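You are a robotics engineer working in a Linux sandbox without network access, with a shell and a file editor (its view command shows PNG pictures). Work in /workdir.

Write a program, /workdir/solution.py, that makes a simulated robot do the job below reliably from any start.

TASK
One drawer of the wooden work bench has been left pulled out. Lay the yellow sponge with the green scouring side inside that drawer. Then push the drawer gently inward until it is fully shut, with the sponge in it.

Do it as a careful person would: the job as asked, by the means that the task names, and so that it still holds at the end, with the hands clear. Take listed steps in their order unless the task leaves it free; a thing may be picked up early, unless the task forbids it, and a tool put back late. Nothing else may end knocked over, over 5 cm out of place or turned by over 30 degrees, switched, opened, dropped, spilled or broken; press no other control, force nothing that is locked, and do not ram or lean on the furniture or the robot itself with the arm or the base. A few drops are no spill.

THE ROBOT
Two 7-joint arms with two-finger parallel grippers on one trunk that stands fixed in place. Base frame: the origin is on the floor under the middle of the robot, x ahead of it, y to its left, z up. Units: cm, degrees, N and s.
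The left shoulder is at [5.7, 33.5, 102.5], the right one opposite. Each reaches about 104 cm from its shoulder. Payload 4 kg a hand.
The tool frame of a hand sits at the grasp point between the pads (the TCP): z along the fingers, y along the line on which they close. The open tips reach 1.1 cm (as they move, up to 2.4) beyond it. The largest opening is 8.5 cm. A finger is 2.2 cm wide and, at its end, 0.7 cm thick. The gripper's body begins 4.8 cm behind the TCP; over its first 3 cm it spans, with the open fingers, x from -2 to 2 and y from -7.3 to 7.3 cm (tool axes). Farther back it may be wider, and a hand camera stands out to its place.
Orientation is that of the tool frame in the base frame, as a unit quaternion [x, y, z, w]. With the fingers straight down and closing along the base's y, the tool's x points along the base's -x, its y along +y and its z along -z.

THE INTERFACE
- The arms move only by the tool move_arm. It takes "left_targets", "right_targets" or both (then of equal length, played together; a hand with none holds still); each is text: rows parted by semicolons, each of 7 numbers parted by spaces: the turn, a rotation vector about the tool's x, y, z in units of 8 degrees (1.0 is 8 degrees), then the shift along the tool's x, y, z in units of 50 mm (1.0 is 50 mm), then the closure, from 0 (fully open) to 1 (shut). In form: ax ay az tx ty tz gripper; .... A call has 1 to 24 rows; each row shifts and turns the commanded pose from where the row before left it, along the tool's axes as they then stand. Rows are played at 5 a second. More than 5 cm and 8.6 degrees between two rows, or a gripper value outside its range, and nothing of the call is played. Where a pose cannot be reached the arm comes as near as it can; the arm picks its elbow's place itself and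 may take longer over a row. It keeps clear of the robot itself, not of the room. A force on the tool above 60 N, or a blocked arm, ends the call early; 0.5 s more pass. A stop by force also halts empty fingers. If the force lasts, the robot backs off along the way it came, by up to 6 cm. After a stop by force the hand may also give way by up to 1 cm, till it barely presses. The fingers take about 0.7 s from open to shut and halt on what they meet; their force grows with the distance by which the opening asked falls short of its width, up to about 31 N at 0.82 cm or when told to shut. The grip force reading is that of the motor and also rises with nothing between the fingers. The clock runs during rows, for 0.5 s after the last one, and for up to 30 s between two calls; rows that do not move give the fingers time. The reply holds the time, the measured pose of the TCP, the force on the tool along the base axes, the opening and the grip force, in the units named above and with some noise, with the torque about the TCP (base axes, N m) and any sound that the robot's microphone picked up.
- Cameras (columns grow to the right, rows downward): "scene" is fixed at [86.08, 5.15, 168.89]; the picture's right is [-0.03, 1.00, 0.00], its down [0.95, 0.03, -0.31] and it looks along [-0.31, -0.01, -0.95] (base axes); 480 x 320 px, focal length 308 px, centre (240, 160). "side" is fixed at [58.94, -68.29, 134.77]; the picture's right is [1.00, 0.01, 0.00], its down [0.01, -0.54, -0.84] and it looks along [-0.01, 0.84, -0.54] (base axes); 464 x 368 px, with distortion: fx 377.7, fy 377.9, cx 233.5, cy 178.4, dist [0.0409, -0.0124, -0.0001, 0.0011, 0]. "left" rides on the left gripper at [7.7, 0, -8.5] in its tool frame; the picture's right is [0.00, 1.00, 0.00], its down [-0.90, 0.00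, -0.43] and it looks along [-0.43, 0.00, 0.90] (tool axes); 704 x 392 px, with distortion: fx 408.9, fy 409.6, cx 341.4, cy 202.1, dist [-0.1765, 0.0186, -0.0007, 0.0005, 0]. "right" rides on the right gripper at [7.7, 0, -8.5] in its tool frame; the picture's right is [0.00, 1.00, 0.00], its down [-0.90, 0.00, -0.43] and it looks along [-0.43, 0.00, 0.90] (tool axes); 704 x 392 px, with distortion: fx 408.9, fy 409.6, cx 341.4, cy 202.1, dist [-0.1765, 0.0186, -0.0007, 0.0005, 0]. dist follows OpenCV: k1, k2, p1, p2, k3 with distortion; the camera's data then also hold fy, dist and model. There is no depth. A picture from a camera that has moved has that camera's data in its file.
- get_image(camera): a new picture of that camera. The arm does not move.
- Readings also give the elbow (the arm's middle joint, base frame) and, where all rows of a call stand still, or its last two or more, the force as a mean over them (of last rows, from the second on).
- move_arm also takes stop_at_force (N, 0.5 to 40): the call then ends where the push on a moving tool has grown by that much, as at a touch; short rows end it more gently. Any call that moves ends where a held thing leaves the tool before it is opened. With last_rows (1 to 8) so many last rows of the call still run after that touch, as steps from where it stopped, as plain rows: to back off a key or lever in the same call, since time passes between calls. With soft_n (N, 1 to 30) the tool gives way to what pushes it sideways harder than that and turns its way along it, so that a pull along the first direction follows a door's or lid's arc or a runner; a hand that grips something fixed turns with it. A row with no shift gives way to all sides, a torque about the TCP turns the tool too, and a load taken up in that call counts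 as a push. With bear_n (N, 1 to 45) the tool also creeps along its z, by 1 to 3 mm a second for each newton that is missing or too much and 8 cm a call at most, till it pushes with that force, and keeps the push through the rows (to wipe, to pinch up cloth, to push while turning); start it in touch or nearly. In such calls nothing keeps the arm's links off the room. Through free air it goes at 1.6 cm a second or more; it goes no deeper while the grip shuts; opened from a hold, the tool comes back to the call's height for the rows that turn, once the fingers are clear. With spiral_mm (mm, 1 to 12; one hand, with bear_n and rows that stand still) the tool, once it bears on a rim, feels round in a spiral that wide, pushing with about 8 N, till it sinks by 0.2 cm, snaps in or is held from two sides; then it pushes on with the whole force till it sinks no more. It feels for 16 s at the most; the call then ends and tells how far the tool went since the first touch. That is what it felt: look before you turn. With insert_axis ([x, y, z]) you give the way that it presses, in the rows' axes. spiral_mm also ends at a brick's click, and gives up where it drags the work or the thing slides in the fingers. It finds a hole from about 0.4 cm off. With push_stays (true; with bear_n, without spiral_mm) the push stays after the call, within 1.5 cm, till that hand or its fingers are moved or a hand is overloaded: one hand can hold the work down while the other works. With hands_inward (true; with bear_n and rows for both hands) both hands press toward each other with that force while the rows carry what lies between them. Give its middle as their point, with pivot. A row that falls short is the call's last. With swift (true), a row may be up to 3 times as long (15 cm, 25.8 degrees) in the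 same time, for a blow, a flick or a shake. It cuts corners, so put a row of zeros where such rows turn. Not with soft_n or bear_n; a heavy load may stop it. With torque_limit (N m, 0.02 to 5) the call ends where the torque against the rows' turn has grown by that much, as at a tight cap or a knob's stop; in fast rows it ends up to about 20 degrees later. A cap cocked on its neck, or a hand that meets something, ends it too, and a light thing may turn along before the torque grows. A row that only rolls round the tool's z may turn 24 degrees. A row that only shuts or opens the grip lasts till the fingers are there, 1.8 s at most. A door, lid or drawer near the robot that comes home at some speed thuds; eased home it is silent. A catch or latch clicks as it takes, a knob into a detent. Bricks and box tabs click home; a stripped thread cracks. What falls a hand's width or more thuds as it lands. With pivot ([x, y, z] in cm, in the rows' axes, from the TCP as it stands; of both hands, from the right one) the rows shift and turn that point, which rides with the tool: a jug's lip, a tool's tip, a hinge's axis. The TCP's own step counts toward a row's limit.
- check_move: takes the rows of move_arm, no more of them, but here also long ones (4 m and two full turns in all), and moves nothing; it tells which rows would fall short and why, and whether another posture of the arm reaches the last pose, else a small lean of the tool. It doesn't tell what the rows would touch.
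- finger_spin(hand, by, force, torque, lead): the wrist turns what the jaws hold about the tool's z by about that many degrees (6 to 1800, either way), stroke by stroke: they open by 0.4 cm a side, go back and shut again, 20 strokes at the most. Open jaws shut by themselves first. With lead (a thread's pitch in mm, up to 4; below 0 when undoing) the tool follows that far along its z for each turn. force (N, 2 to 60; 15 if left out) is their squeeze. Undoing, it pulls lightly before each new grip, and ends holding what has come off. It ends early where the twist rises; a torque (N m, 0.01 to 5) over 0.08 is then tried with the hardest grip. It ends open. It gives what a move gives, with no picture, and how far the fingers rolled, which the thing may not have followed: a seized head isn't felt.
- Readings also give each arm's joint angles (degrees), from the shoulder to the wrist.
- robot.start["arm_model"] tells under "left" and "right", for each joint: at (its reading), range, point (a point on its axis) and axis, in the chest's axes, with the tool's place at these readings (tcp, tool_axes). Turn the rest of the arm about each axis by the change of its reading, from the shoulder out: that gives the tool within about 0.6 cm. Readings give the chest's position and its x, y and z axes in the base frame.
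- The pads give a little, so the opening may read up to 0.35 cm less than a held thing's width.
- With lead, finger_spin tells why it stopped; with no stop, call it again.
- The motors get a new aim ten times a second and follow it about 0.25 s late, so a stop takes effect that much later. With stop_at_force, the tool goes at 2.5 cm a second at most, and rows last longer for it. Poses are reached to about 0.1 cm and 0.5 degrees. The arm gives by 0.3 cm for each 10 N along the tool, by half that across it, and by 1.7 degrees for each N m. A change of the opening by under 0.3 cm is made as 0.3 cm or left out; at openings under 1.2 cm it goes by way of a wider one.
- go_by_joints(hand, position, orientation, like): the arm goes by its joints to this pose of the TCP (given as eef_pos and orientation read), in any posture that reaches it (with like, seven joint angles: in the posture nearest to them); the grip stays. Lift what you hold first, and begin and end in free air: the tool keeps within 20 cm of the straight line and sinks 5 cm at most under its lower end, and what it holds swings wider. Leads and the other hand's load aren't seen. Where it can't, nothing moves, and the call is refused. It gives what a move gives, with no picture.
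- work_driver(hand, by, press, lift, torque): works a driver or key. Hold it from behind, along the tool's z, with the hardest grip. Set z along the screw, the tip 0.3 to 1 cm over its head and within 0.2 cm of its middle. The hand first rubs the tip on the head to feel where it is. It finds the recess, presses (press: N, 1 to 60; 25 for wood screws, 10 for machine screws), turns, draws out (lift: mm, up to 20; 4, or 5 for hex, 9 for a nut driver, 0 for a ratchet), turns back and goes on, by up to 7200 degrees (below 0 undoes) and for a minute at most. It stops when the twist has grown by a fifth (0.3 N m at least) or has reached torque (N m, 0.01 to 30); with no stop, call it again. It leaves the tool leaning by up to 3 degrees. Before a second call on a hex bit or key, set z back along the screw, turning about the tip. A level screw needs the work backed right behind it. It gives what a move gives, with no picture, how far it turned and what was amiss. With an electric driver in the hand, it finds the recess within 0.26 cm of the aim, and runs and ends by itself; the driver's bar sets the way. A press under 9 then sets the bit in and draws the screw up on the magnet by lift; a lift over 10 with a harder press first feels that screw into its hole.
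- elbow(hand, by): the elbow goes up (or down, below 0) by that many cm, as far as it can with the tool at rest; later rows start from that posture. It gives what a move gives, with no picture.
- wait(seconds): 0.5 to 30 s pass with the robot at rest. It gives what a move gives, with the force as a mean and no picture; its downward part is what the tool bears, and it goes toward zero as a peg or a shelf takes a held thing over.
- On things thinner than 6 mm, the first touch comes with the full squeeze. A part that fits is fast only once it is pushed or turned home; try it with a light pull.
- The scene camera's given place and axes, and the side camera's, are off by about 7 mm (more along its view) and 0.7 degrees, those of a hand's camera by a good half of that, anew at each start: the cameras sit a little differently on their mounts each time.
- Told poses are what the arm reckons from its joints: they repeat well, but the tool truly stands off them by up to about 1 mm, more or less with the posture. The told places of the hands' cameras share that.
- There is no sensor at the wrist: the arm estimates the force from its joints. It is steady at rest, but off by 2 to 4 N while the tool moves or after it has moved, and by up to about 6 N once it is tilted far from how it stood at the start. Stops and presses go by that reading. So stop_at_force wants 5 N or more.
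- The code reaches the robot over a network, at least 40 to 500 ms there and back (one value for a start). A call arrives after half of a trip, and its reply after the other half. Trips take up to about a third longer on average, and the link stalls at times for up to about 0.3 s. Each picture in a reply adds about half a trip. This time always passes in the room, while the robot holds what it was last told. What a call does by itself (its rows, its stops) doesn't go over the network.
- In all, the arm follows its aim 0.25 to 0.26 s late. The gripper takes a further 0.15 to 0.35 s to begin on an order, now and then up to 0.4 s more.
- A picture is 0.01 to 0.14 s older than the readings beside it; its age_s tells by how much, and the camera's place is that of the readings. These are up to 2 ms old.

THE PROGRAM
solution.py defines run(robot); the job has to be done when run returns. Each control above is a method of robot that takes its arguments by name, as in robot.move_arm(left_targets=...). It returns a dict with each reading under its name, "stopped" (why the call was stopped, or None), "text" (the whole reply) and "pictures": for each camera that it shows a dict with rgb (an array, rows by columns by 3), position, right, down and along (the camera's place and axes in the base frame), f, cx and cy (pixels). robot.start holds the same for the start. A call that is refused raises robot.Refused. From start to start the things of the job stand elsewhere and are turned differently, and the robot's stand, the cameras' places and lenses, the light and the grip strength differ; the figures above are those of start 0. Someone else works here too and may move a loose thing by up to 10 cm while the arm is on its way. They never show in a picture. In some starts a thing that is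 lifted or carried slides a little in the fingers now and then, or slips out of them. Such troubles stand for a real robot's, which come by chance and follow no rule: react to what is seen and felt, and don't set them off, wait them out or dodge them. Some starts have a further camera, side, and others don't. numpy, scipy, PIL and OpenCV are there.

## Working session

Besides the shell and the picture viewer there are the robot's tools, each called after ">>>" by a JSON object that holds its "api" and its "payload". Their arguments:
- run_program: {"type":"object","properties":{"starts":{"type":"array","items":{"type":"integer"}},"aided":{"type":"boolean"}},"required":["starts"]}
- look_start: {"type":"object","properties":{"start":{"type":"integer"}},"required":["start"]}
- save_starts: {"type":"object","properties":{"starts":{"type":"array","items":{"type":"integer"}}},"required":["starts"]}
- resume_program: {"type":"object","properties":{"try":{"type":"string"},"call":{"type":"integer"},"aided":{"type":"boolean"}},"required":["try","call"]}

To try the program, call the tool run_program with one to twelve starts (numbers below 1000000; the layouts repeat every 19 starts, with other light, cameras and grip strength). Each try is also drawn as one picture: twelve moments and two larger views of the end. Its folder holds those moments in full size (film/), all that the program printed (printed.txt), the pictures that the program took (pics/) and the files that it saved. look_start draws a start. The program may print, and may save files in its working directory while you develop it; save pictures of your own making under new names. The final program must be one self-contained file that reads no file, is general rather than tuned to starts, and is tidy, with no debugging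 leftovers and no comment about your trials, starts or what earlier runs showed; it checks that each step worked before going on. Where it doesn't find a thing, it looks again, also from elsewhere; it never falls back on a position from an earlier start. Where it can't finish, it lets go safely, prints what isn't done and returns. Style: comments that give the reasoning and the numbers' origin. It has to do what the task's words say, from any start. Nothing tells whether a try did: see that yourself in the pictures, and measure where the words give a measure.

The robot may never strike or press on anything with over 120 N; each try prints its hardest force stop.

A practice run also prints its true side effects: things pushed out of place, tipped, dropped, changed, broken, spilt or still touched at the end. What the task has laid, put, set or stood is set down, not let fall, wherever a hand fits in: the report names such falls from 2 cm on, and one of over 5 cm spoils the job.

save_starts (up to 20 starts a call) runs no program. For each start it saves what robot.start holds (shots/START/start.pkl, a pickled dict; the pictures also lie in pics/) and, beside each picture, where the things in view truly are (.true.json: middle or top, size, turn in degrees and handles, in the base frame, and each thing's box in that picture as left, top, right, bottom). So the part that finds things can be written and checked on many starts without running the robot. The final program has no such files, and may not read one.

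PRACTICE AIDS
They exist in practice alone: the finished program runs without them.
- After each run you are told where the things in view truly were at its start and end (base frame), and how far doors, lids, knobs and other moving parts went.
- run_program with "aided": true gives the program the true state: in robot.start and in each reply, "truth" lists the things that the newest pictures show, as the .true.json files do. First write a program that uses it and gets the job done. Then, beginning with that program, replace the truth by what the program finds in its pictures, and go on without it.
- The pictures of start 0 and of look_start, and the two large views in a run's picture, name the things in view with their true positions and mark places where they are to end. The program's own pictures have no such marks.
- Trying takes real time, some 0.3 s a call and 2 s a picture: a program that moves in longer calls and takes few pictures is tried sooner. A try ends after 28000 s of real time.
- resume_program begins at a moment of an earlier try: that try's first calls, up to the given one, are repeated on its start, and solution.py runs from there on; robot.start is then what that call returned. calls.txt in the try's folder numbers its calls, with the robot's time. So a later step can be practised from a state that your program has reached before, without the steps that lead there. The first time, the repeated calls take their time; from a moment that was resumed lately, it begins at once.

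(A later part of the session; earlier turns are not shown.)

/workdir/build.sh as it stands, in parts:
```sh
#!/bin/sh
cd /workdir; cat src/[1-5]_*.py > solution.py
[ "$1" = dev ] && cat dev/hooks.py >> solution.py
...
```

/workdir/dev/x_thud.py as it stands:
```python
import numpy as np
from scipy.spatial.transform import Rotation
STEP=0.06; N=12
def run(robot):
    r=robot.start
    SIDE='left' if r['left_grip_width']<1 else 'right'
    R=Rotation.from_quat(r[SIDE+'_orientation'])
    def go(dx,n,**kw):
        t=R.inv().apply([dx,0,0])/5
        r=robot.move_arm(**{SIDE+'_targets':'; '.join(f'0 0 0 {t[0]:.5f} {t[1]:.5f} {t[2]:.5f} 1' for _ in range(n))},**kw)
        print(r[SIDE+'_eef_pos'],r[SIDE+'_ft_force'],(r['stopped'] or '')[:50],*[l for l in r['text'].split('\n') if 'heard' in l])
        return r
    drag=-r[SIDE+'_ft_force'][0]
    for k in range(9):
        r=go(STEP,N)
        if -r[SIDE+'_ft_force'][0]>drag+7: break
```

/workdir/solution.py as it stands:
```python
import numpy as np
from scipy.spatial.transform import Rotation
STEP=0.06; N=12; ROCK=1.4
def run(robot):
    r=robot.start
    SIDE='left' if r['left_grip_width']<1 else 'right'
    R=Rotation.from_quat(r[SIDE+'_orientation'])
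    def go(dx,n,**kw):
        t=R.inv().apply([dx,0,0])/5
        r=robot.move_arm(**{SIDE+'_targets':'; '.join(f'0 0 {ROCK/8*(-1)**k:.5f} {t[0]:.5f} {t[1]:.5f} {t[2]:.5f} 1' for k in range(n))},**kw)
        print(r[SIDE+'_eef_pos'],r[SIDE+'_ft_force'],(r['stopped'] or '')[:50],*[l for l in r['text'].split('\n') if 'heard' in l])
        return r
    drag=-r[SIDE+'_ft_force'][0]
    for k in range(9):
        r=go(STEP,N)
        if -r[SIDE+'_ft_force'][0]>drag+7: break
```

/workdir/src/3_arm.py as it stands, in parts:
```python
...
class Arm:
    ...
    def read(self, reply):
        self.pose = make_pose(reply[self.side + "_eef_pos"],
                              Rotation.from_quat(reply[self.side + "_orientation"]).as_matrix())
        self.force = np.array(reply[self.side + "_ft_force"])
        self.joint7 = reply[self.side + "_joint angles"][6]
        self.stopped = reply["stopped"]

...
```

>>> {"api": "resume_program", "payload": {"try": "runs/010_start14", "call": 61}}

```text
start 14: the program ran to its end; ended at 131 s after 5 calls; force stops 0; side effects: drawer left is still touched; picture: runs/029_start14/film.png
truly, at the start (base frame, cm): sponge middle [82.3, -7.3, 79.6]; inside of the left bench drawer top [53.0, 11.0, 65.7], turned 0.0 degrees; left bench drawer middle [54.4, 11.0, 67.2], slid to 25.0 (shut 0.0, open 32.0)
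truly, at the end (base frame, cm): left bench drawer middle [79.4, 11.0, 67.2], slid to -0.0 (shut 0.0, open 32.0); gas can with the hills middle [92.7, 19.2, 87.5], turned -104.0 degrees; gas can with the chequered stripes middle [93.7, 5.5, 87.5], turned -95.0 degrees; gas can with the fir tree middle [92.7, -7.6, 87.5], turned -92.0 degrees
truly, parts that move: left bench drawer slides from 0 (shut) to 320 (open) mm: 250 at the start, -0 to 250 on the way, -0 at the end
[54.02, 10.15, 69.11] [-14.4, -1.6, -0.8] 
[54.7, 10.16, 69.11] [-16.0, -1.3, -0.2] 
[55.37, 10.15, 69.1] [-15.1, -1.5, -0.1] 
[56.06, 10.16, 69.1] [-14.2, -0.9, 0.0]  heard: thud
[56.17, 10.15, 68.88] [-24.3, 0.7, 1.1]
```

```bash
cd /workdir && python3 - <<'EOF'
s=open('dev/x_thud.py').read()
s=s[:s.index('    drag=-r')]+'''    go(0.25,4); go(0.125,24,stop_at_force=9.0)
'''
open('solution.py','w').write(s)
EOF
```

```text
(no output)
```

>>> {"api": "resume_program", "payload": {"try": "runs/013_start2", "call": 39}}

```text
start 2: the program ran to its end; ended at 92 s after 2 calls; force stops 0; side effects: drawer left is still touched; picture: runs/030_start2/film.png
truly, at the start (base frame, cm): sponge middle [75.7, 6.6, 79.6]; inside of the left bench drawer top [58.0, 11.0, 65.7], turned 0.0 degrees; left bench drawer middle [59.4, 11.0, 67.2], slid to 25.0 (shut 0.0, open 32.0)
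truly, at the end (base frame, cm): left bench drawer middle [84.4, 11.0, 67.2], slid to -0.0 (shut 0.0, open 32.0); gas can with the hills middle [97.7, 16.4, 87.5], turned -104.0 degrees; gas can with the chequered stripes middle [98.7, 2.7, 87.5], turned -95.0 degrees
truly, parts that move: left bench drawer slides from 0 (shut) to 320 (open) mm: 250 at the start, -0 to 250 on the way, -0 at the end
[59.44, 10.97, 68.99] [-15.8, -2.2, -10.2] 
[61.01, 10.98, 69.0] [-1.4, -0.7, -0.7] stopped in row 18 (left hand): the force on the to
```

>>> {"api": "resume_program", "payload": {"try": "runs/013_start16", "call": 41}}

```text
start 16: the program ran to its end; ended at 88 s after 2 calls; force stops 0; side effects: drawer left is still touched; picture: runs/031_start16/film.png
truly, at the start (base frame, cm): sponge middle [69.8, 13.8, 79.6]; inside of the left bench drawer top [58.0, 11.0, 65.7], turned 0.0 degrees; left bench drawer middle [59.4, 11.0, 67.2], slid to 25.0 (shut 0.0, open 32.0)
truly, at the end (base frame, cm): left bench drawer middle [84.4, 11.0, 67.2], slid to -0.0 (shut 0.0, open 32.0); gas can with the hills middle [97.7, 19.7, 87.5], turned -104.0 degrees; gas can with the chequered stripes middle [98.7, 6.1, 87.5], turned -95.0 degrees; gas can with the fir tree middle [97.7, -7.0, 87.5], turned -92.0 degrees
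truly, parts that move: left bench drawer slides from 0 (shut) to 320 (open) mm: 250 at the start, -0 to 250 on the way, -0 at the end
[59.3, 11.87, 69.14] [-9.0, -1.3, -0.8] 
[60.97, 11.85, 69.13] [-0.5, -0.1, 1.3] stopped in row 17 (left hand): the force on the to
```

>>> {"api": "resume_program", "payload": {"try": "runs/013_start10", "call": 49}}

```text
start 10: the program ran to its end; ended at 107 s after 2 calls; force stops 0; side effects: drawer left is still touched; picture: runs/032_start10/film.png
truly, at the start (base frame, cm): sponge middle [69.4, -15.3, 79.6]; inside of the left bench drawer top [53.0, 11.0, 65.7], turned 0.0 degrees; left bench drawer middle [54.4, 11.0, 67.2], slid to 25.0 (shut 0.0, open 32.0); valve cap middle [93.7, -6.1, 97.0], turned -95.0 degrees
truly, at the end (base frame, cm): sponge middle [72.1, 11.3, 67.3]; left bench drawer middle [79.4, 11.0, 67.2], slid to -0.0 (shut 0.0, open 32.0); gas can with the hills middle [92.7, 7.6, 87.5], turned -104.0 degrees
truly, parts that move: left bench drawer slides from 0 (shut) to 320 (open) mm: 250 at the start, -0 to 250 on the way, -0 at the end
[54.07, 11.5, 69.1] [-15.6, 6.3, -9.2] 
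[56.0, 11.44, 69.06] [0.7, 0.2, -2.2] stopped in row 21 (right hand): the force on the t
```

>>> {"api": "resume_program", "payload": {"try": "runs/010_start15", "call": 50}}

```text
start 15: the program ran to its end; ended at 134 s after 2 calls; force stops 0; side effects: drawer left is still touched; picture: runs/033_start15/film.png
truly, at the start (base frame, cm): sponge middle [88.4, -28.2, 79.6]; inside of the left bench drawer top [63.0, 16.0, 65.7], turned 0.0 degrees; left bench drawer middle [64.4, 16.0, 67.2], slid to 25.0 (shut 0.0, open 32.0)
truly, at the end (base frame, cm): sponge middle [86.4, 16.1, 67.3]; left bench drawer middle [89.4, 16.0, 67.2], slid to -0.0 (shut 0.0, open 32.0); gas can with the hills middle [102.7, 12.8, 87.5], turned -104.0 degrees; gas can with the chequered stripes middle [103.7, -0.9, 87.5], turned -95.0 degrees
truly, parts that move: left bench drawer slides from 0 (shut) to 320 (open) mm: 250 at the start, -0 to 250 on the way, -0 at the end
[65.16, 16.01, 69.02] [-8.4, 5.9, -0.1] 
[66.1, 15.95, 69.03] [-0.7, 1.6, 0.2] stopped in row 13 (right hand): the force on the t heard: thud
```

>>> {"api": "resume_program", "payload": {"try": "runs/010_start14", "call": 61}}

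```text
start 14: the program ran to its end; ended at 122 s after 2 calls; force stops 0; side effects: drawer left is still touched; picture: runs/034_start14/film.png
truly, at the start (base frame, cm): sponge middle [82.3, -7.3, 79.6]; inside of the left bench drawer top [53.0, 11.0, 65.7], turned 0.0 degrees; left bench drawer middle [54.4, 11.0, 67.2], slid to 25.0 (shut 0.0, open 32.0)
truly, at the end (base frame, cm): left bench drawer middle [79.4, 11.0, 67.2], slid to -0.0 (shut 0.0, open 32.0); gas can with the hills middle [92.7, 19.2, 87.5], turned -104.0 degrees; gas can with the chequered stripes middle [93.7, 5.5, 87.5], turned -95.0 degrees; gas can with the fir tree middle [92.7, -7.6, 87.5], turned -92.0 degrees
truly, parts that move: left bench drawer slides from 0 (shut) to 320 (open) mm: 250 at the start, -0 to 250 on the way, -0 at the end
[54.36, 10.15, 69.12] [-14.8, 0.8, 1.3] 
[56.02, 10.16, 69.11] [-1.3, -1.3, -1.2] stopped in row 19 (left hand): the force on the to heard: thud
```

```bash
cd /workdir && ls && cat build.sh && wc -l src/*.py && cat src/5_job.py
```

```text
build.sh
dev
pics
runs
shots
solution.py
src
start0
#!/bin/sh
cd /workdir; cat src/[1-5]_*.py > solution.py
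[ "$1" = dev ] && cat dev/hooks.py >> solution.py
python3 -c "import ast;ast.parse(open('/workdir/solution.py').read())"
   85 src/1_head.py
  381 src/2_see.py
  251 src/3_arm.py
  195 src/4_plan.py
  394 src/5_job.py
 1306 total
# ------------------------------------------------------------------------------ the job

SURE = 0.8                  # overlap with the model: 0.85 and up for the sponge, 0.77 for a green can
GUARD = 9.0                 # well above the 4 N by which the force reading wanders in a move
HARDEST_PUSH = 40.0         # the most that a drawer takes
PLACE_DOUBT = 1.8           # twice as far as the hand camera's error misplaces the drawer


class Job:
    def __init__(self, robot):
        self.robot = robot
        self.arms = [Arm(robot, "left"), Arm(robot, "right")]
        self.arm = None                 # the one at work; the other is parked
        self.fixed_cameras = [name for name in robot.start["pictures"]
                              if name not in ("left", "right")]
        self.views = [View(name, picture) for name, picture in robot.start["pictures"].items()]
        self.wood_colours = {}
        self.bench = self.heights = None
        self.way_back = None            # while the sponge is held: the poses since the grasp
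        self.laid = False               # the sponge was set down in the drawer, not dropped
        self.failed = []                # poses at the sponge that came to nothing

    # --- looking

    def classify(self, view):
        """A camera's cast is measured in distant pictures and kept for its close-ups."""
        if view.camera not in self.wood_colours or view.origin[2] > SAFE_Z:
            colour = view.wood_colour(self.bench)
            if colour is not None:
                self.wood_colours[view.camera] = colour
        view.classify(self.wood_colours.get(view.camera, View.WOOD))

    def picture(self, camera):
        view = View(camera, self.robot.get_image(camera=camera)["pictures"][camera])
        if self.bench is not None:
            self.classify(view)
        return view

    def park(self, arm):
        """Draws the hand in before its own shoulder, within the room that the arm took anyway."""
        place = [arm.shoulder[0] + 24.0, arm.shoulder[1] + 9.0 * arm.outward, SAFE_Z + 3.0]
        if np.linalg.norm(arm.position - place) > 3.0:
            poses = make_pose(place, hand_axes(np.arange(0, 360, 20)))
            costs = arm.strain(poses) + np.abs(arm.posture(poses)[2] - arm.joint7) / 45
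            for pose in poses[ranked(costs, 4)]:
                path = arm.route(pose, self.heights)
                if path is not None and arm.follow(path):
                    return

    def use(self, arm):
        if arm is not self.arm:
            self.park(self.other(arm))
            self.arm = arm

    def other(self, arm):
        return self.arms[arm is self.arms[0]]

    def look_at(self, target, turn=0.0, spread=50.0):
        """A hand camera's picture of the target, from the robot's side; None if out of reach."""
        for arm in (self.arm, self.other(self.arm)):
            for pose in viewpoints(arm, target, self.bench.yaw + turn, spread):
                self.use(arm)
                path = arm.route(pose, self.heights)
                if path is not None:
                    arm.follow(path)
                    return self.picture(arm.side)
        return None

    def look_at_drawer(self, turn=0.0):
        return self.look_at(self.bench.to_base([self.bench.front + 11.0, 0.0, DRAWER_RIM_Z]),
                            turn, spread=24.0)

    def set_bench(self, bench):
        self.bench = bench
        for view in self.views:
            self.classify(view)
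        self.heights = Heights(bench, self.views)

    def find_drawer(self):
        """Roughly from the pictures at hand, then exactly from above it."""
        for turn in (0.0, 25.0, -25.0):
            # The side camera looks too flatly for a plan view.
            guesses = guess_benches([view for view in self.views if view.camera != "side"])
            self.set_bench(max((fit_bench(guess, self.views) for guess in guesses[:4]),
                               key=lambda result: result[1])[0])
            self.use(self.arm or self.first_arm())
            view = self.look_at_drawer(turn)
            if view is not None:
                self.views.append(view)
                bench, _ = fit_bench(self.bench, self.views)
                bench, share = fit_bench(bench, [view], rough=False)
                if share > 0.3:
                    self.set_bench(bench)
                    print(f"The drawer stands {SHUT_FRONT - bench.front:.1f} cm out.")
                    return
            for arm in self.arms:
                self.park(arm)
            self.views += [self.picture(camera) for camera in self.fixed_cameras]
        raise Unfinished("the open drawer was not found")

    def first_arm(self):
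        """The arm that has the easier grasp, or else the shorter way."""
        rough = self.rough_sponges(self.views)
        if not rough:
            return min(self.arms, key=lambda arm: np.linalg.norm(self.bench.origin - arm.shoulder))
        return min(self.arms, key=lambda arm: min(grasp_options(arm, rough[0], None)[1].min(), 5.0)
                   + np.linalg.norm(rough[0].centre - arm.shoulder) / 10)

    def rough_sponges(self, views):
        """The likeliest places of the sponge in these pictures."""
        found = sorted((entry for view in views for entry in find_sponges(view, self.bench)),
                       key=lambda entry: -entry[0])
        places = []
        for overlap, sponge in found:
            if overlap > 0.45 and all(np.linalg.norm(sponge.centre - place.centre) > 12.0
                                      for place in places):
                places.append(sponge)
        return places[:2]

    def sponge_in(self, view):
        found = find_sponges(view, self.bench)
        view.sponge = found[0][1] if found and found[0][0] > SURE else None
        return view.sponge

    def places_to_search(self, expected):
        """Yields (target, turn): first where the sponge should be, at last all along the bench."""
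        if expected is not None:
            yield expected, 0.0
        fixed = [self.picture(camera) for camera in self.fixed_cameras]
        for turn in (0.0, 40.0, -40.0):
            for sponge in self.rough_sponges(fixed):
                yield sponge.centre, turn
        yield self.bench.to_base([self.bench.front / 2, 0.0, DRAWER_FLOOR_Z]), 0.0
        for turn, v in itertools.product((0.0, 35.0), (0.0, -35.0, -70.0, 30.0, 65.0)):
            yield self.bench.to_base([18.0, v, TOP_Z]), turn

    def find_sponge(self, expected):
        """Returns the sponge as a hand camera shows it, and maps what stands around it."""
        self.arm.set_opening(FULL_OPENING)
        for target, turn in self.places_to_search(expected):
            view = self.look_at(target, turn)
            glimpses = self.rough_sponges([view]) if view else []
            if glimpses and np.linalg.norm(glimpses[0].centre - target) > 8.0:
                view = self.look_at(glimpses[0].centre, turn) or view
            sponge = self.sponge_in(view) if glimpses else None
            if sponge is not None:
                self.views.append(view)
                self.heights = Heights(self.bench, self.views)
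                return sponge
        raise Unfinished("the sponge was not found on the bench or in the drawer")

    def survey(self, sponge):
        """Looks from both sides, which shows what the sponge hid and how low flat things are."""
        for turn in (60.0, -60.0):
            view = self.look_at(sponge.centre, turn, spread=20.0)
            if view is not None:
                self.sponge_in(view)
                self.views.append(view)
        self.heights = Heights(self.bench, self.views)

    def look_again(self, sponge, poses):
        """The sponge as seen from just above it, and the poses moved along with it."""
        seen = self.sponge_in(self.picture(self.arm.side))
        if seen is None or (seen.rest, seen.support) != (sponge.rest, sponge.support):
            return None, None
        turn = (seen.yaw - sponge.yaw + 90) % 180 - 90
        return seen, carried_along(poses, sponge.centre, seen.centre - sponge.centre, turn)

    # --- the sponge

    def untried(self, pose):
        return all(np.linalg.norm(pose[:3, 3] - old[:3, 3]) > 1.0
                   or np.abs(pose[:3, :3] - old[:3, :3]).max() > np.radians(4) for old in self.failed)

    def hover_for_grasp(self, sponge):
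        """Brings a hand above the best grasp from which the drawer can be reached; returns it."""
        found = []
        for arm in self.arms if sponge.flat else ():
            poses, costs = grasp_options(arm, sponge, self.heights)
            found += [(costs[k] + (arm is not self.arm), arm, poses[k]) for k in ranked(costs, 12)]
        for _, arm, grasp in sorted(found, key=lambda entry: entry[0]):
            if self.untried(grasp) and next(carry_paths(arm, sponge, grasp, self.heights), None):
                self.use(arm)
                path = arm.route(backed_off(grasp, HOVER), self.heights, onward=[grasp])
                if path is not None and arm.follow(path):
                    return grasp
        return None

    def holds_sponge(self):
        """Whether the camera shows the sponge's colours between the pads."""
        view = self.picture(self.arm.side)
        between = options((-0.5, 0.5), (-1.2, 0.0, 1.2), (0.3, 1.3)).T
        colours, _ = view.sample(view.green + view.yellow, riding_points(self.arm.pose, between))
        return colours.mean() > 0.6

    def let_go(self):
        self.arm.set_opening(FULL_OPENING)
        self.way_back = None
        self.arm.go(shifted(self.arm.pose, max(TOP_Z + 8.0 - self.arm.position[2], 4.0) * UP), 8.0)

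    def fetch(self, sponge, grasp):
        """From above the grasp: takes the sponge and lays it down. Returns where it should now be."""
        arm = self.arm
        seen, grasp = self.look_again(sponge, grasp)
        if seen is None or np.linalg.norm(seen.centre - sponge.centre) > 2.5:
            print("The sponge is no longer where it was.")
            return seen and seen.centre
        way_in = line(backed_off(grasp, HOVER), grasp)
        plans = itertools.islice(carry_paths(arm, seen, grasp, self.heights), 6)
        carry, down = next((plan for plan in plans if arm.can_follow(
            np.concatenate([way_in, plan[0], [plan[1]]]))), (None, None))
        if carry is None or not hand_is_clear(way_in, self.heights, LEAST_MARGIN).all():
            self.failed.append(grasp)
            return seen.centre
        arrived = arm.follow(way_in, 2.5, stop_at_force=GUARD)
        view = self.picture(arm.side)
        if not arrived or sponge_matcher(view, seen.centre)(seen.centre, seen.axes) < 0.5:
            print("The fingers are not around the sponge.")
            self.failed.append(grasp)
            arm.go(way_in[0], 6.0)
            return seen.centre
        arm.set_opening(SQUEEZED)
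        self.way_back = [grasp]
        above_floor = shifted(down, LIFT * UP)
        for path, speed in ((line(grasp, carry[0]), 5.0), (carry, 9.0),
                            (line(carry[-1], above_floor), 7.0)):
            arrived = arm.follow(path, speed)
            done = np.argmin(np.linalg.norm(path[:, :3, 3] - arm.position, axis=1))
            self.way_back += list(path[:done + 1])
            if not self.holds_sponge():
                print("The sponge is not in the fingers.")
                self.let_go()
                return arm.position * [1, 1, 0] + TOP_Z * UP
            if not arrived:
                print("The arm could not keep to its way.")
                self.failed.append(grasp)
                self.put_back()
                return seen.centre
        # 1 mm deeper than it was taken up, so that it rests before the fingers open.
        arm.go(shifted(down, -0.1 * UP), 2.0, stop_at_force=6.0)
        self.laid = self.holds_sponge()
        self.let_go()
        return down[:3, 3]

    def put_back(self):
        """Returns a held sponge along the way it came."""
        self.arm.follow(np.array(self.way_back[:0:-1] or self.way_back), 6.0)
        self.arm.go(self.way_back[0], 2.0, stop_at_force=6.0)
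        self.let_go()

    def slide(self, arm, sponge):
        """Draws the sponge to where it can be grasped, or over onto its face. Returns the goal."""
        for shift, turn in slide_goals(arm, sponge, self.heights):
            for path, opening in itertools.islice(
                    slide_paths(arm, sponge, shift, turn, self.heights), 2):
                self.use(arm)
                approach = arm.route(backed_off(path[0], HOVER), self.heights, onward=path)
                if approach is None or not arm.follow(approach):
                    continue
                seen, path = self.look_again(sponge, path)
                if seen is None or np.linalg.norm(seen.centre - sponge.centre) > 2.0:
                    print("The sponge is no longer where it was.")
                    return (seen or sponge).centre
                print(f"Sliding the sponge by {np.linalg.norm(shift):.0f} cm.")
                arm.set_opening(opening)
                above = shifted(path[0], 2.0 * UP)
                if arm.follow(np.array([above, path[0]]), 2.5, stop_at_force=GUARD):
                    arm.follow(path, 2.5, stop_at_force=GUARD)
                arm.go(shifted(arm.pose, 4.0 * UP), 6.0)
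                return sponge.centre + shift
        return None

    def lay_sponge(self):
        expected = None
        for _ in range(12):
            sponge = self.find_sponge(expected)
            inside = sponge.support == DRAWER_FLOOR_Z
            if inside and sponge.flat and self.laid:
                break
            self.laid = False
            grasp = self.hover_for_grasp(sponge)
            if grasp is None and not inside:
                self.survey(sponge)
                grasp = self.hover_for_grasp(sponge)
            if grasp is not None:
                expected = self.fetch(sponge, grasp)
            elif inside and sponge.flat:
                break       # it slipped in and lies flat where no hand fits
            else:
                slides = (self.slide(arm, sponge) for arm in (self.arm, self.other(self.arm)))
                expected = next((place for place in slides if place is not None), None)
                if expected is None:
                    raise Unfinished("no hand can get at the sponge")
        else:
            raise Unfinished("the sponge could not be laid in the drawer")
        self.laid = True
        print("The sponge lies in the drawer.")

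    # --- the drawer

    def reach_handle(self):
        """Brings the shut fingers to 3 cm before the handle and returns the push to make."""
        first = self.bench.front - 3.0
        for arm in (self.arm, self.other(self.arm)):
            for push in push_options(arm, self.bench)[:12]:
                self.use(arm)
                above = shifted(push.pose(first), 12.0 * UP)
                way_down = line(above, push.pose(first))
                path = arm.route(above, self.heights, onward=np.concatenate(
                    [way_down, push.path(first, SHUT_FRONT + 1.0)]))
                if path is not None and arm.follow(path):
                    arm.set_opening(0.0)
                    if arm.follow(way_down, 2.5, stop_at_force=GUARD):
                        return push
                    arm.go(above, 6.0)
        raise Unfinished("no hand can get at the drawer's handle")

    def load(self):
        return -self.arm.force @ self.bench.inward

    def bear(self, push, goal, speed):
        """Pushes the drawer's face toward the u goal and returns the u that it got to."""
        # Each move starts from the measured pose, which takes the arm's sag out again.
        self.arm.go(push.pose(goal), speed,
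                    stop_at_force=float(np.clip(HARDEST_PUSH - self.load(), GUARD, HARDEST_PUSH)))
        return push.front_at(self.arm.pose)

    def push_home(self, push):
        """Runs the drawer in at 2.5 cm/s, then eases it up to its stop too slowly to thud."""
        front = push.front_at(self.arm.pose)
        while front < SHUT_FRONT - 4.0:
            last, front = front, self.bear(push, min(front + 8.0, SHUT_FRONT - 2.5), 2.5)
            if front < last + 0.5:
                raise Unfinished(f"the drawer sticks {SHUT_FRONT - front:.0f} cm before its end")
        drag = max(self.load(), 0.0)
        for _ in range(20):
            # The arm gives 1 cm for 10 to 14 N, so at the stop each step adds about 6 N.
            last, front = front, self.bear(push, front + 0.5, 0.25)
            at_stop = front < last + 0.15 and self.load() > drag + 8.0
            if at_stop and abs(front - SHUT_FRONT) < PLACE_DOUBT:
                return
            if front > SHUT_FRONT + PLACE_DOUBT or self.load() > HARDEST_PUSH:
                break
        raise Unfinished("the drawer's stop was not felt where a shut drawer has it")

    def leave_handle(self):
        arm = self.arm
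        room = self.bench.to_local(arm.position)[0] - self.bench.front
        arm.go(shifted(arm.pose, -np.clip(room, 2.0, 8.0) * self.bench.inward), 4.0)
        arm.go(shifted(arm.pose, 12.0 * UP))
        arm.set_opening(FULL_OPENING)

    def front_in_picture(self):
        for turn in (0.0, 25.0, -25.0):
            view = self.look_at(self.bench.to_base([-3.0, 0.0, HANDLE_Z]), turn, spread=24.0)
            front = front_by_handle(view, self.bench) if view else None
            if front is not None:
                return front
        raise Unfinished("the drawer was pushed to its stop, but is not seen to be shut")

    def shut_drawer(self):
        for _ in range(3):
            push = self.reach_handle()
            try:
                self.push_home(push)
            finally:
                self.leave_handle()
            front = self.front_in_picture()
            if front > SHUT_FRONT - PLACE_DOUBT:
                print("The drawer is shut.")
                return
            self.set_bench(self.bench.with_front(front))
        raise Unfinished("the drawer does not stay shut")

    def withdraw(self):
        """Sets down what is held and takes the hand up, away from everything."""
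        if self.way_back:
            self.put_back()
        if self.arm is not None:
            self.park(self.arm)


def run(robot):
    job = Job(robot)
    steps = {"find the drawer": job.find_drawer, "lay the sponge in it": job.lay_sponge,
             "shut the drawer": job.shut_drawer}
    for number, step in enumerate(steps.values()):
        try:
            step()
        except (Unfinished, robot.Refused) as reason:
            print(f"Not done: {', '.join(list(steps)[number:])} ({reason}).")
            with contextlib.suppress(robot.Refused):
                job.withdraw()
            return
```

```bash
cd /workdir && cat src/1_head.py src/3_arm.py
```

```text
"""Lay the sponge in the work bench's open drawer, then push the drawer shut.

The bench and its drawer are found by fitting their outline to the border between
wood and everything else, the sponge by fitting a green and yellow block. Whatever
is not seen to be bare wood counts as an obstacle. A sponge that lies too far out,
or too close to other things, is first slid into the open with the fingertips.
It is then carried low over the bench and set down on the drawer's floor, and the
drawer is eased home by its handle until the hand feels the stop.

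Units are cm, degrees and N. The bench frame has its origin on the floor under the
top's front edge, in line with the drawer's middle: u runs into the bench, v along
the edge to the left.
"""
import contextlib
import itertools

import cv2
import numpy as np
from scipy import ndimage, optimize
from scipy.spatial.transform import Rotation, Slerp

UP = np.array([0.0, 0.0, 1.0])

# The furniture's sizes, triangulated with a hand camera; the heights of the top and
# of the drawer's floor were taken by touch. Where it stands is found at every run.
TOP_Z, TOP_UNDERSIDE_Z = 78.0, 74.0
DRAWER_FLOOR_Z, DRAWER_RIM_Z = 65.7, 72.2
PANEL_Z = (64.5, 73.5)      # lower and upper edge of the drawer's front panel
PANEL_HALF, BOX_HALF, INSIDE_HALF = 21.5, 21.0, 19.7
FRONT_WALL = 3.0            # the panel and the box's front wall together
SHUT_FRONT = 2.0            # a shut drawer's face lies this far behind the top's edge
HANDLE_Z, HANDLE_OUT, HANDLE_HALF, HANDLE_RADIUS = 69.0, 3.2, 6.0, 0.55
SHELF_U, SHELF_Z = 2.5, 21.0        # front edge of the wooden shelf under the bench
TALLEST = 21.0              # the gas cans with their caps; unseen places count as this tall

SPONGE_SIZE = np.array([9.0, 6.0, 3.2])
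SCOURER = 0.7               # thickness of the green layer


class Unfinished(Exception):
    """A step cannot be completed; the text tells why."""


def turn_z(degrees):
    return Rotation.from_euler("z", degrees, degrees=True).as_matrix()


def direction(degrees):
    return np.array([np.cos(np.radians(degrees)), np.sin(np.radians(degrees)), 0.0])


def azimuth(vector):
    return np.degrees(np.arctan2(vector[1], vector[0]))


def unit(vectors):
    return vectors / np.linalg.norm(vectors, axis=-1, keepdims=True)


def grid(us, vs, z):
    """Points (u, v, z), indexed by u and then v."""
    u, v = np.meshgrid(us, vs, indexing="ij")
    return np.stack([u, v, np.full(u.shape, float(z))], -1)


def disc(radius):
    steps = np.arange(-int(radius), int(radius) + 1)
    return (np.hypot(*np.meshgrid(steps, steps)) <= radius).astype(np.uint8)


def ramp(values, low, high):
    """A soft threshold: 0 up to low, 1 from high on."""
    return np.clip((values - low) / (high - low), 0.0, 1.0)


def refine(score, start, steps):
    """The arguments near start that maximise score; steps sets the scale of the search."""
    start, steps = np.asarray(start, float), np.asarray(steps, float)
    simplex = np.vstack([np.zeros(len(start)), np.eye(len(start))])
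    best = optimize.minimize(
        lambda x: -score(start + x * steps), simplex[0], method="Nelder-Mead",
        options={"initial_simplex": simplex, "xatol": 0.03, "fatol": 1e-3, "maxfev": 250})
    return start + best.x * steps, -best.fun


# ------------------------------------------------------------------------ poses and arms

FULL_OPENING = 8.5
FINGER_HALF = 1.1           # half of a finger's width
CAMERA_PLACE = np.array([7.7, 0.0, -8.5])           # the hand camera, in tool axes
CAMERA_ALONG = np.array([-0.43, 0.0, 0.90])
SAFE_Z = TOP_Z + TALLEST + 4.0                      # a TCP this high passes over everything


def make_pose(position, axes):
    """Poses are 4 x 4 matrices; arrays of them are paths or sets of options."""
    position = np.asarray(position, float)
    poses = np.zeros(np.broadcast_shapes(position.shape[:-1], axes.shape[:-2]) + (4, 4))
    poses[..., :3, :3], poses[..., :3, 3], poses[..., 3, 3] = axes, position, 1.0
    return poses


def hand_axes(heading, pitch=0.0, roll=0.0):
    """Fingers down, the camera trailing the heading; pitch swings the tips along the heading."""
    angles = np.stack(np.broadcast_arrays(heading, roll, 180.0 - np.asarray(pitch)), -1)
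    return Rotation.from_euler("ZXY", angles, degrees=True).as_matrix()


def shifted(poses, shift):
    return make_pose(poses[..., :3, 3] + shift, poses[..., :3, :3])


def backed_off(poses, distance):
    return shifted(poses, -distance * poses[..., :3, 2])


def carried_along(poses, start, shifts, turns):
    """The poses turned about the upright through the point start, then shifted."""
    turn = Rotation.from_rotvec(np.multiply.outer(turns, UP), degrees=True).as_matrix()
    return make_pose(start + shifts - turn @ start, turn) @ poses


def riding_points(poses, points):
    """Points given in tool axes, in the base frame for each pose."""
    return points @ np.swapaxes(poses[..., :3, :3], -1, -2) + poses[..., None, :3, 3]


def options(*choices):
    """Every combination of the choices, as one array for each of them."""
    return np.array(list(itertools.product(*choices)), float).T


def line(start, end, long_way=False):
    """A straight path. Lean and spin change separately, so the wrist goes straight as well."""
    leans, spins = [], []
    for pose in (start, end):
        normal = np.cross(-UP, pose[:3, 2])
        sine = np.linalg.norm(normal)
        leans.append(normal / max(sine, 1e-9) * np.arctan2(sine, -pose[2, 2]))
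        spins.append(azimuth(Rotation.from_rotvec(-leans[-1]).apply(-pose[:3, 0])))
    spin = (spins[1] - spins[0] + 180) % 360 - 180
    if long_way:
        spin -= np.copysign(360, spin)
    count = max(np.linalg.norm(end[:3, 3] - start[:3, 3]), abs(spin) / 4,
                np.degrees(np.linalg.norm(leans[1] - leans[0])) / 3)
    share = np.linspace(0, 1, int(count) + 2)
    axes = Rotation.from_rotvec(np.linspace(*leans, len(share))).as_matrix()
    return make_pose(np.linspace(start[:3, 3], end[:3, 3], len(share)),
                     axes @ hand_axes(spins[0] + share * spin))


def tip_reach(opening):
    """How far the tips reach past the TCP; they swing on 5.7 cm links, from 1.0 to 2.4 cm."""
    return np.sqrt(5.7 ** 2 - (opening / 2 - 0.5) ** 2) - 3.28


def edge_points(low, high):
    """Points at most 1.5 cm apart on the edges of a box."""
    spans = [np.linspace(a, b, int(abs(b - a) / 1.5) + 2) for a, b in zip(low, high)]
    points = options(*spans).T
    return points[((points == low) | (points == high)).sum(1) >= 2]


def hand_shape(opening):
    """Points on the fingertips and on the rest of the hand, as the side camera shows them."""
    inner, tip = opening / 2, tip_reach(opening)
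    tips = edge_points((-FINGER_HALF, inner, tip - 2.0), (FINGER_HALF, inner + 1.0, tip))
    parts = [edge_points((-1.5, inner, tip - 4.3), (1.5, inner + 1.5, tip - 3.5)),
             edge_points((-2.0, 0.0, -7.0), (2.0, inner + 3.2, tip - 4.3)),     # finger links
             edge_points((-2.0, 0.0, -10.4), (2.0, 7.4, -5.0)),                 # knuckles
             edge_points((-5.6, 0.0, -13.0), (-3.0, 2.0, -8.0)),                # connector
             edge_points((6.4, 0.0, -12.0), (9.0, 1.5, -7.9)),                  # camera
             edge_points((9.0, 0.0, -12.0), (10.2, 1.5, -10.0)),
             edge_points((3.5, 0.0, -18.0), (8.4, 4.6, -13.5))]                 # wrist module
    angle, back = options(np.radians(np.arange(0, 181, 30)), np.arange(8.5, 34.0, 3.0))
    radius = np.where(back < 22, 3.9, 4.7)
    parts.append(np.stack([radius * np.cos(angle), radius * np.sin(angle), -back], -1))
    return [np.concatenate([half, half * [1, -1, 1]]) for half in (tips, np.concatenate(parts))]


def hand_is_clear(poses, heights, margin, opening=FULL_OPENING, with_tips=True):
    """Whether the hand keeps margin from things sideways, and 1 cm upward but for its tips."""
    tips, body = hand_shape(opening)
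    clear = heights.gap(riding_points(poses, body), margin).min(-1) > 1.0
    if with_tips:
        clear &= heights.gap(riding_points(poses, tips), margin).min(-1) > 0.2
    return clear


class Arm:
    """One arm: its latest readings, a model of its reach, and its moves."""

    def __init__(self, robot, side):
        self.robot, self.side = robot, side
        self.outward = 1.0 if side == "left" else -1.0
        model = robot.start["arm_model"][side]
        shoulder, elbow, wrist = (np.array(model["point"][k]) for k in (1, 3, 5))
        self.shoulder = (np.array(robot.start["chest position"])
                         + shoulder @ np.array(robot.start["chest axes"]))
        self.upper, self.fore = np.linalg.norm(elbow - shoulder), np.linalg.norm(wrist - elbow)
        self.hand = np.linalg.norm(model["tcp"] - wrist)
        self.reach = self.upper + self.fore - 2.0       # leaves room for corrections
        self.opening = FULL_OPENING
        self.read(robot.start)

    def read(self, reply):
        self.pose = make_pose(reply[self.side + "_eef_pos"],
                              Rotation.from_quat(reply[self.side + "_orientation"]).as_matrix())
        self.force = np.array(reply[self.side + "_ft_force"])
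        self.joint7 = reply[self.side + "_joint angles"][6]
        self.stopped = reply["stopped"]

    @property
    def position(self):
        return self.pose[:3, 3]

    def wrist_offset(self, poses):
        return poses[..., :3, 3] - self.hand * poses[..., :3, 2] - self.shoulder

    def posture(self, poses):
        """The wrist's distance from the shoulder and the angles of joints 6 and 7.

        Left to itself the arm holds its elbow 30 degrees outward of straight up.
        Joint 7 has its gap, from 175 to -175, where the camera faces the forearm.
        """
        offset = self.wrist_offset(poses)
        distance = np.linalg.norm(offset, axis=-1)
        along = unit(offset)
        sideways = unit(np.cross(UP, along))
        out = (np.cos(np.radians(30)) * np.cross(along, sideways)
               + np.sin(np.radians(30)) * self.outward * sideways)
        ahead = (self.upper ** 2 - self.fore ** 2 + distance ** 2) / (2 * distance)
        aside = np.sqrt(np.maximum(self.upper ** 2 - ahead ** 2, 0.0))
        forearm = unit(offset - ahead[..., None] * along - aside[..., None] * out)
        x, y, z = np.moveaxis(np.einsum("...ij,...i->...j", poses[..., :3, :3], forearm), -1, 0)
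        return (distance, np.degrees(np.arccos(np.clip(z, -1, 1))),
                np.degrees(np.arctan2(-self.outward * y, x)))

    def strain(self, poses):
        """0 for an easy pose, more toward the joints' ends, infinite when too close to them."""
        distance, bend, spin = self.posture(poses)
        cost = (ramp(distance, self.reach - 4, self.reach) + ramp(np.abs(spin), 135, 165)
                + ramp(bend, 35, 15) + 2 * ramp(bend, 85, 105))
        possible = ((distance > 28) & (distance < self.reach + 0.1) & (np.abs(spin) < 165)
                    & (bend > 15) & (bend < 105))
        return np.where(possible, cost, np.inf)

    def crosses_gap(self, path):
        """Whether a path from the present pose would wind joint 7 past its end."""
        spin = np.degrees(np.unwrap(np.radians(self.posture(path)[2])))
        return abs(spin[-1] + 360 * round((self.joint7 - spin[0]) / 360)) > 180

    def eased(self, poses):
        """The poses, leaned away from the shoulder just as far as the reach asks."""
        for _ in range(4):
            offset = self.wrist_offset(poses)
            excess = np.maximum(np.linalg.norm(offset, axis=-1) - self.reach, 0.0)
            lean = unit(np.cross(poses[..., :3, 2], offset)) * (excess / self.hand)[..., None]
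            poses = make_pose(poses[..., :3, 3],
                              Rotation.from_rotvec(lean).as_matrix() @ poses[..., :3, :3])
        return poses

    def raised(self, pose):
        """The pose at a safe height, drawn toward the shoulder as far as the reach asks."""
        pose = shifted(pose, max(SAFE_Z - pose[2, 3], 0.0) * UP)
        offset = self.wrist_offset(pose)
        level = offset * [1, 1, 0]
        excess = np.linalg.norm(level) - np.sqrt((self.reach - 2) ** 2 - offset[2] ** 2)
        return shifted(pose, -max(excess, 0.0) * unit(level))

    def rows(self, path, step, most=None):
        """Rows for move_arm from the present pose along a path, step cm or 6 degrees each."""
        path = np.concatenate([[self.pose], path])
        turns = Rotation.from_matrix(path[:, :3, :3])
        lengths = np.maximum(np.linalg.norm(np.diff(path[:, :3, 3], axis=0), axis=1) / step,
                             np.degrees((turns[:-1].inv() * turns[1:]).magnitude()) / 6.0)
        times = np.concatenate([[0.0], np.cumsum(lengths + 1e-6)])
        count = int(np.ceil(times[-1]))
        at = np.linspace(0.0, times[-1], min(count, most or count) + 1)
        places = np.stack([np.interp(at, times, path[:, k, 3]) for k in range(3)], -1)
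        turns = Slerp(times, turns)(at)
        return np.column_stack([(turns[:-1].inv() * turns[1:]).as_rotvec(degrees=True) / 8.0,
                                turns[:-1].inv().apply(np.diff(places, axis=0)) / 5.0])

    def targets(self, rows):
        closure = 1.0 - self.opening / FULL_OPENING
        text = "; ".join(" ".join(f"{value:.5f}" for value in (*row, closure)) for row in rows)
        return {self.side + "_targets": text}

    def can_follow(self, path):
        """Asks the robot, which also knows its own trunk and its other arm."""
        reply = self.robot.check_move(**self.targets(self.rows(path, 3.0, most=24)))
        return "fall short" not in reply["text"]

    def play(self, rows, **guard):
        for first in range(0, len(rows), 24):
            self.read(self.robot.move_arm(**self.targets(rows[first:first + 24]), **guard))
            if self.stopped:
                break

    def follow(self, path, speed=14.0, **guard):
        """Moves along a path at speed cm/s (5 rows a second). Tells whether it got to the end."""
        self.play(self.rows(path, speed / 5), **guard)
        miss = np.linalg.inv(self.pose) @ path[-1]
        return (not self.stopped and np.linalg.norm(miss[:3, 3]) < 0.8
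                and np.degrees(Rotation.from_matrix(miss[:3, :3]).magnitude()) < 3.0)

    def go(self, goal, speed=14.0, **guard):
        return self.follow(line(self.pose, goal), speed, **guard)

    def set_opening(self, opening):
        if opening != self.opening:
            self.opening = opening
            self.play(np.zeros((3, 6)))

    def route(self, goal, heights, onward=None):
        """A free path to the goal, directly or by way of a safe height, or None.

        onward is what is to follow from there, and must be possible as well.
        """
        paths = [np.concatenate([line(self.pose, start), line(start, end, long_way), line(end, goal)])
                 for start in (self.pose, self.raised(self.pose))
                 for end in (goal, self.raised(goal)) for long_way in (False, True)]
        for path in sorted(paths, key=self.crosses_gap):
            clear = hand_is_clear(path, heights, 2.0)
            # The hand may start and end closer to things than it should pass them.
            ends = [np.linalg.norm(path[:, :3, 3] - stop[:3, 3], axis=1) < 4.0
                    for stop in (self.pose, goal)]
            clear |= (ends[0] | ends[1]) & hand_is_clear(path, heights, 0.5, with_tips=False)
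            clear |= np.abs(path - self.pose).max((1, 2)) < 1e-6
            if clear.all() and self.can_follow(
                    path if onward is None else np.concatenate([path, onward])):
                return path
        return None
```

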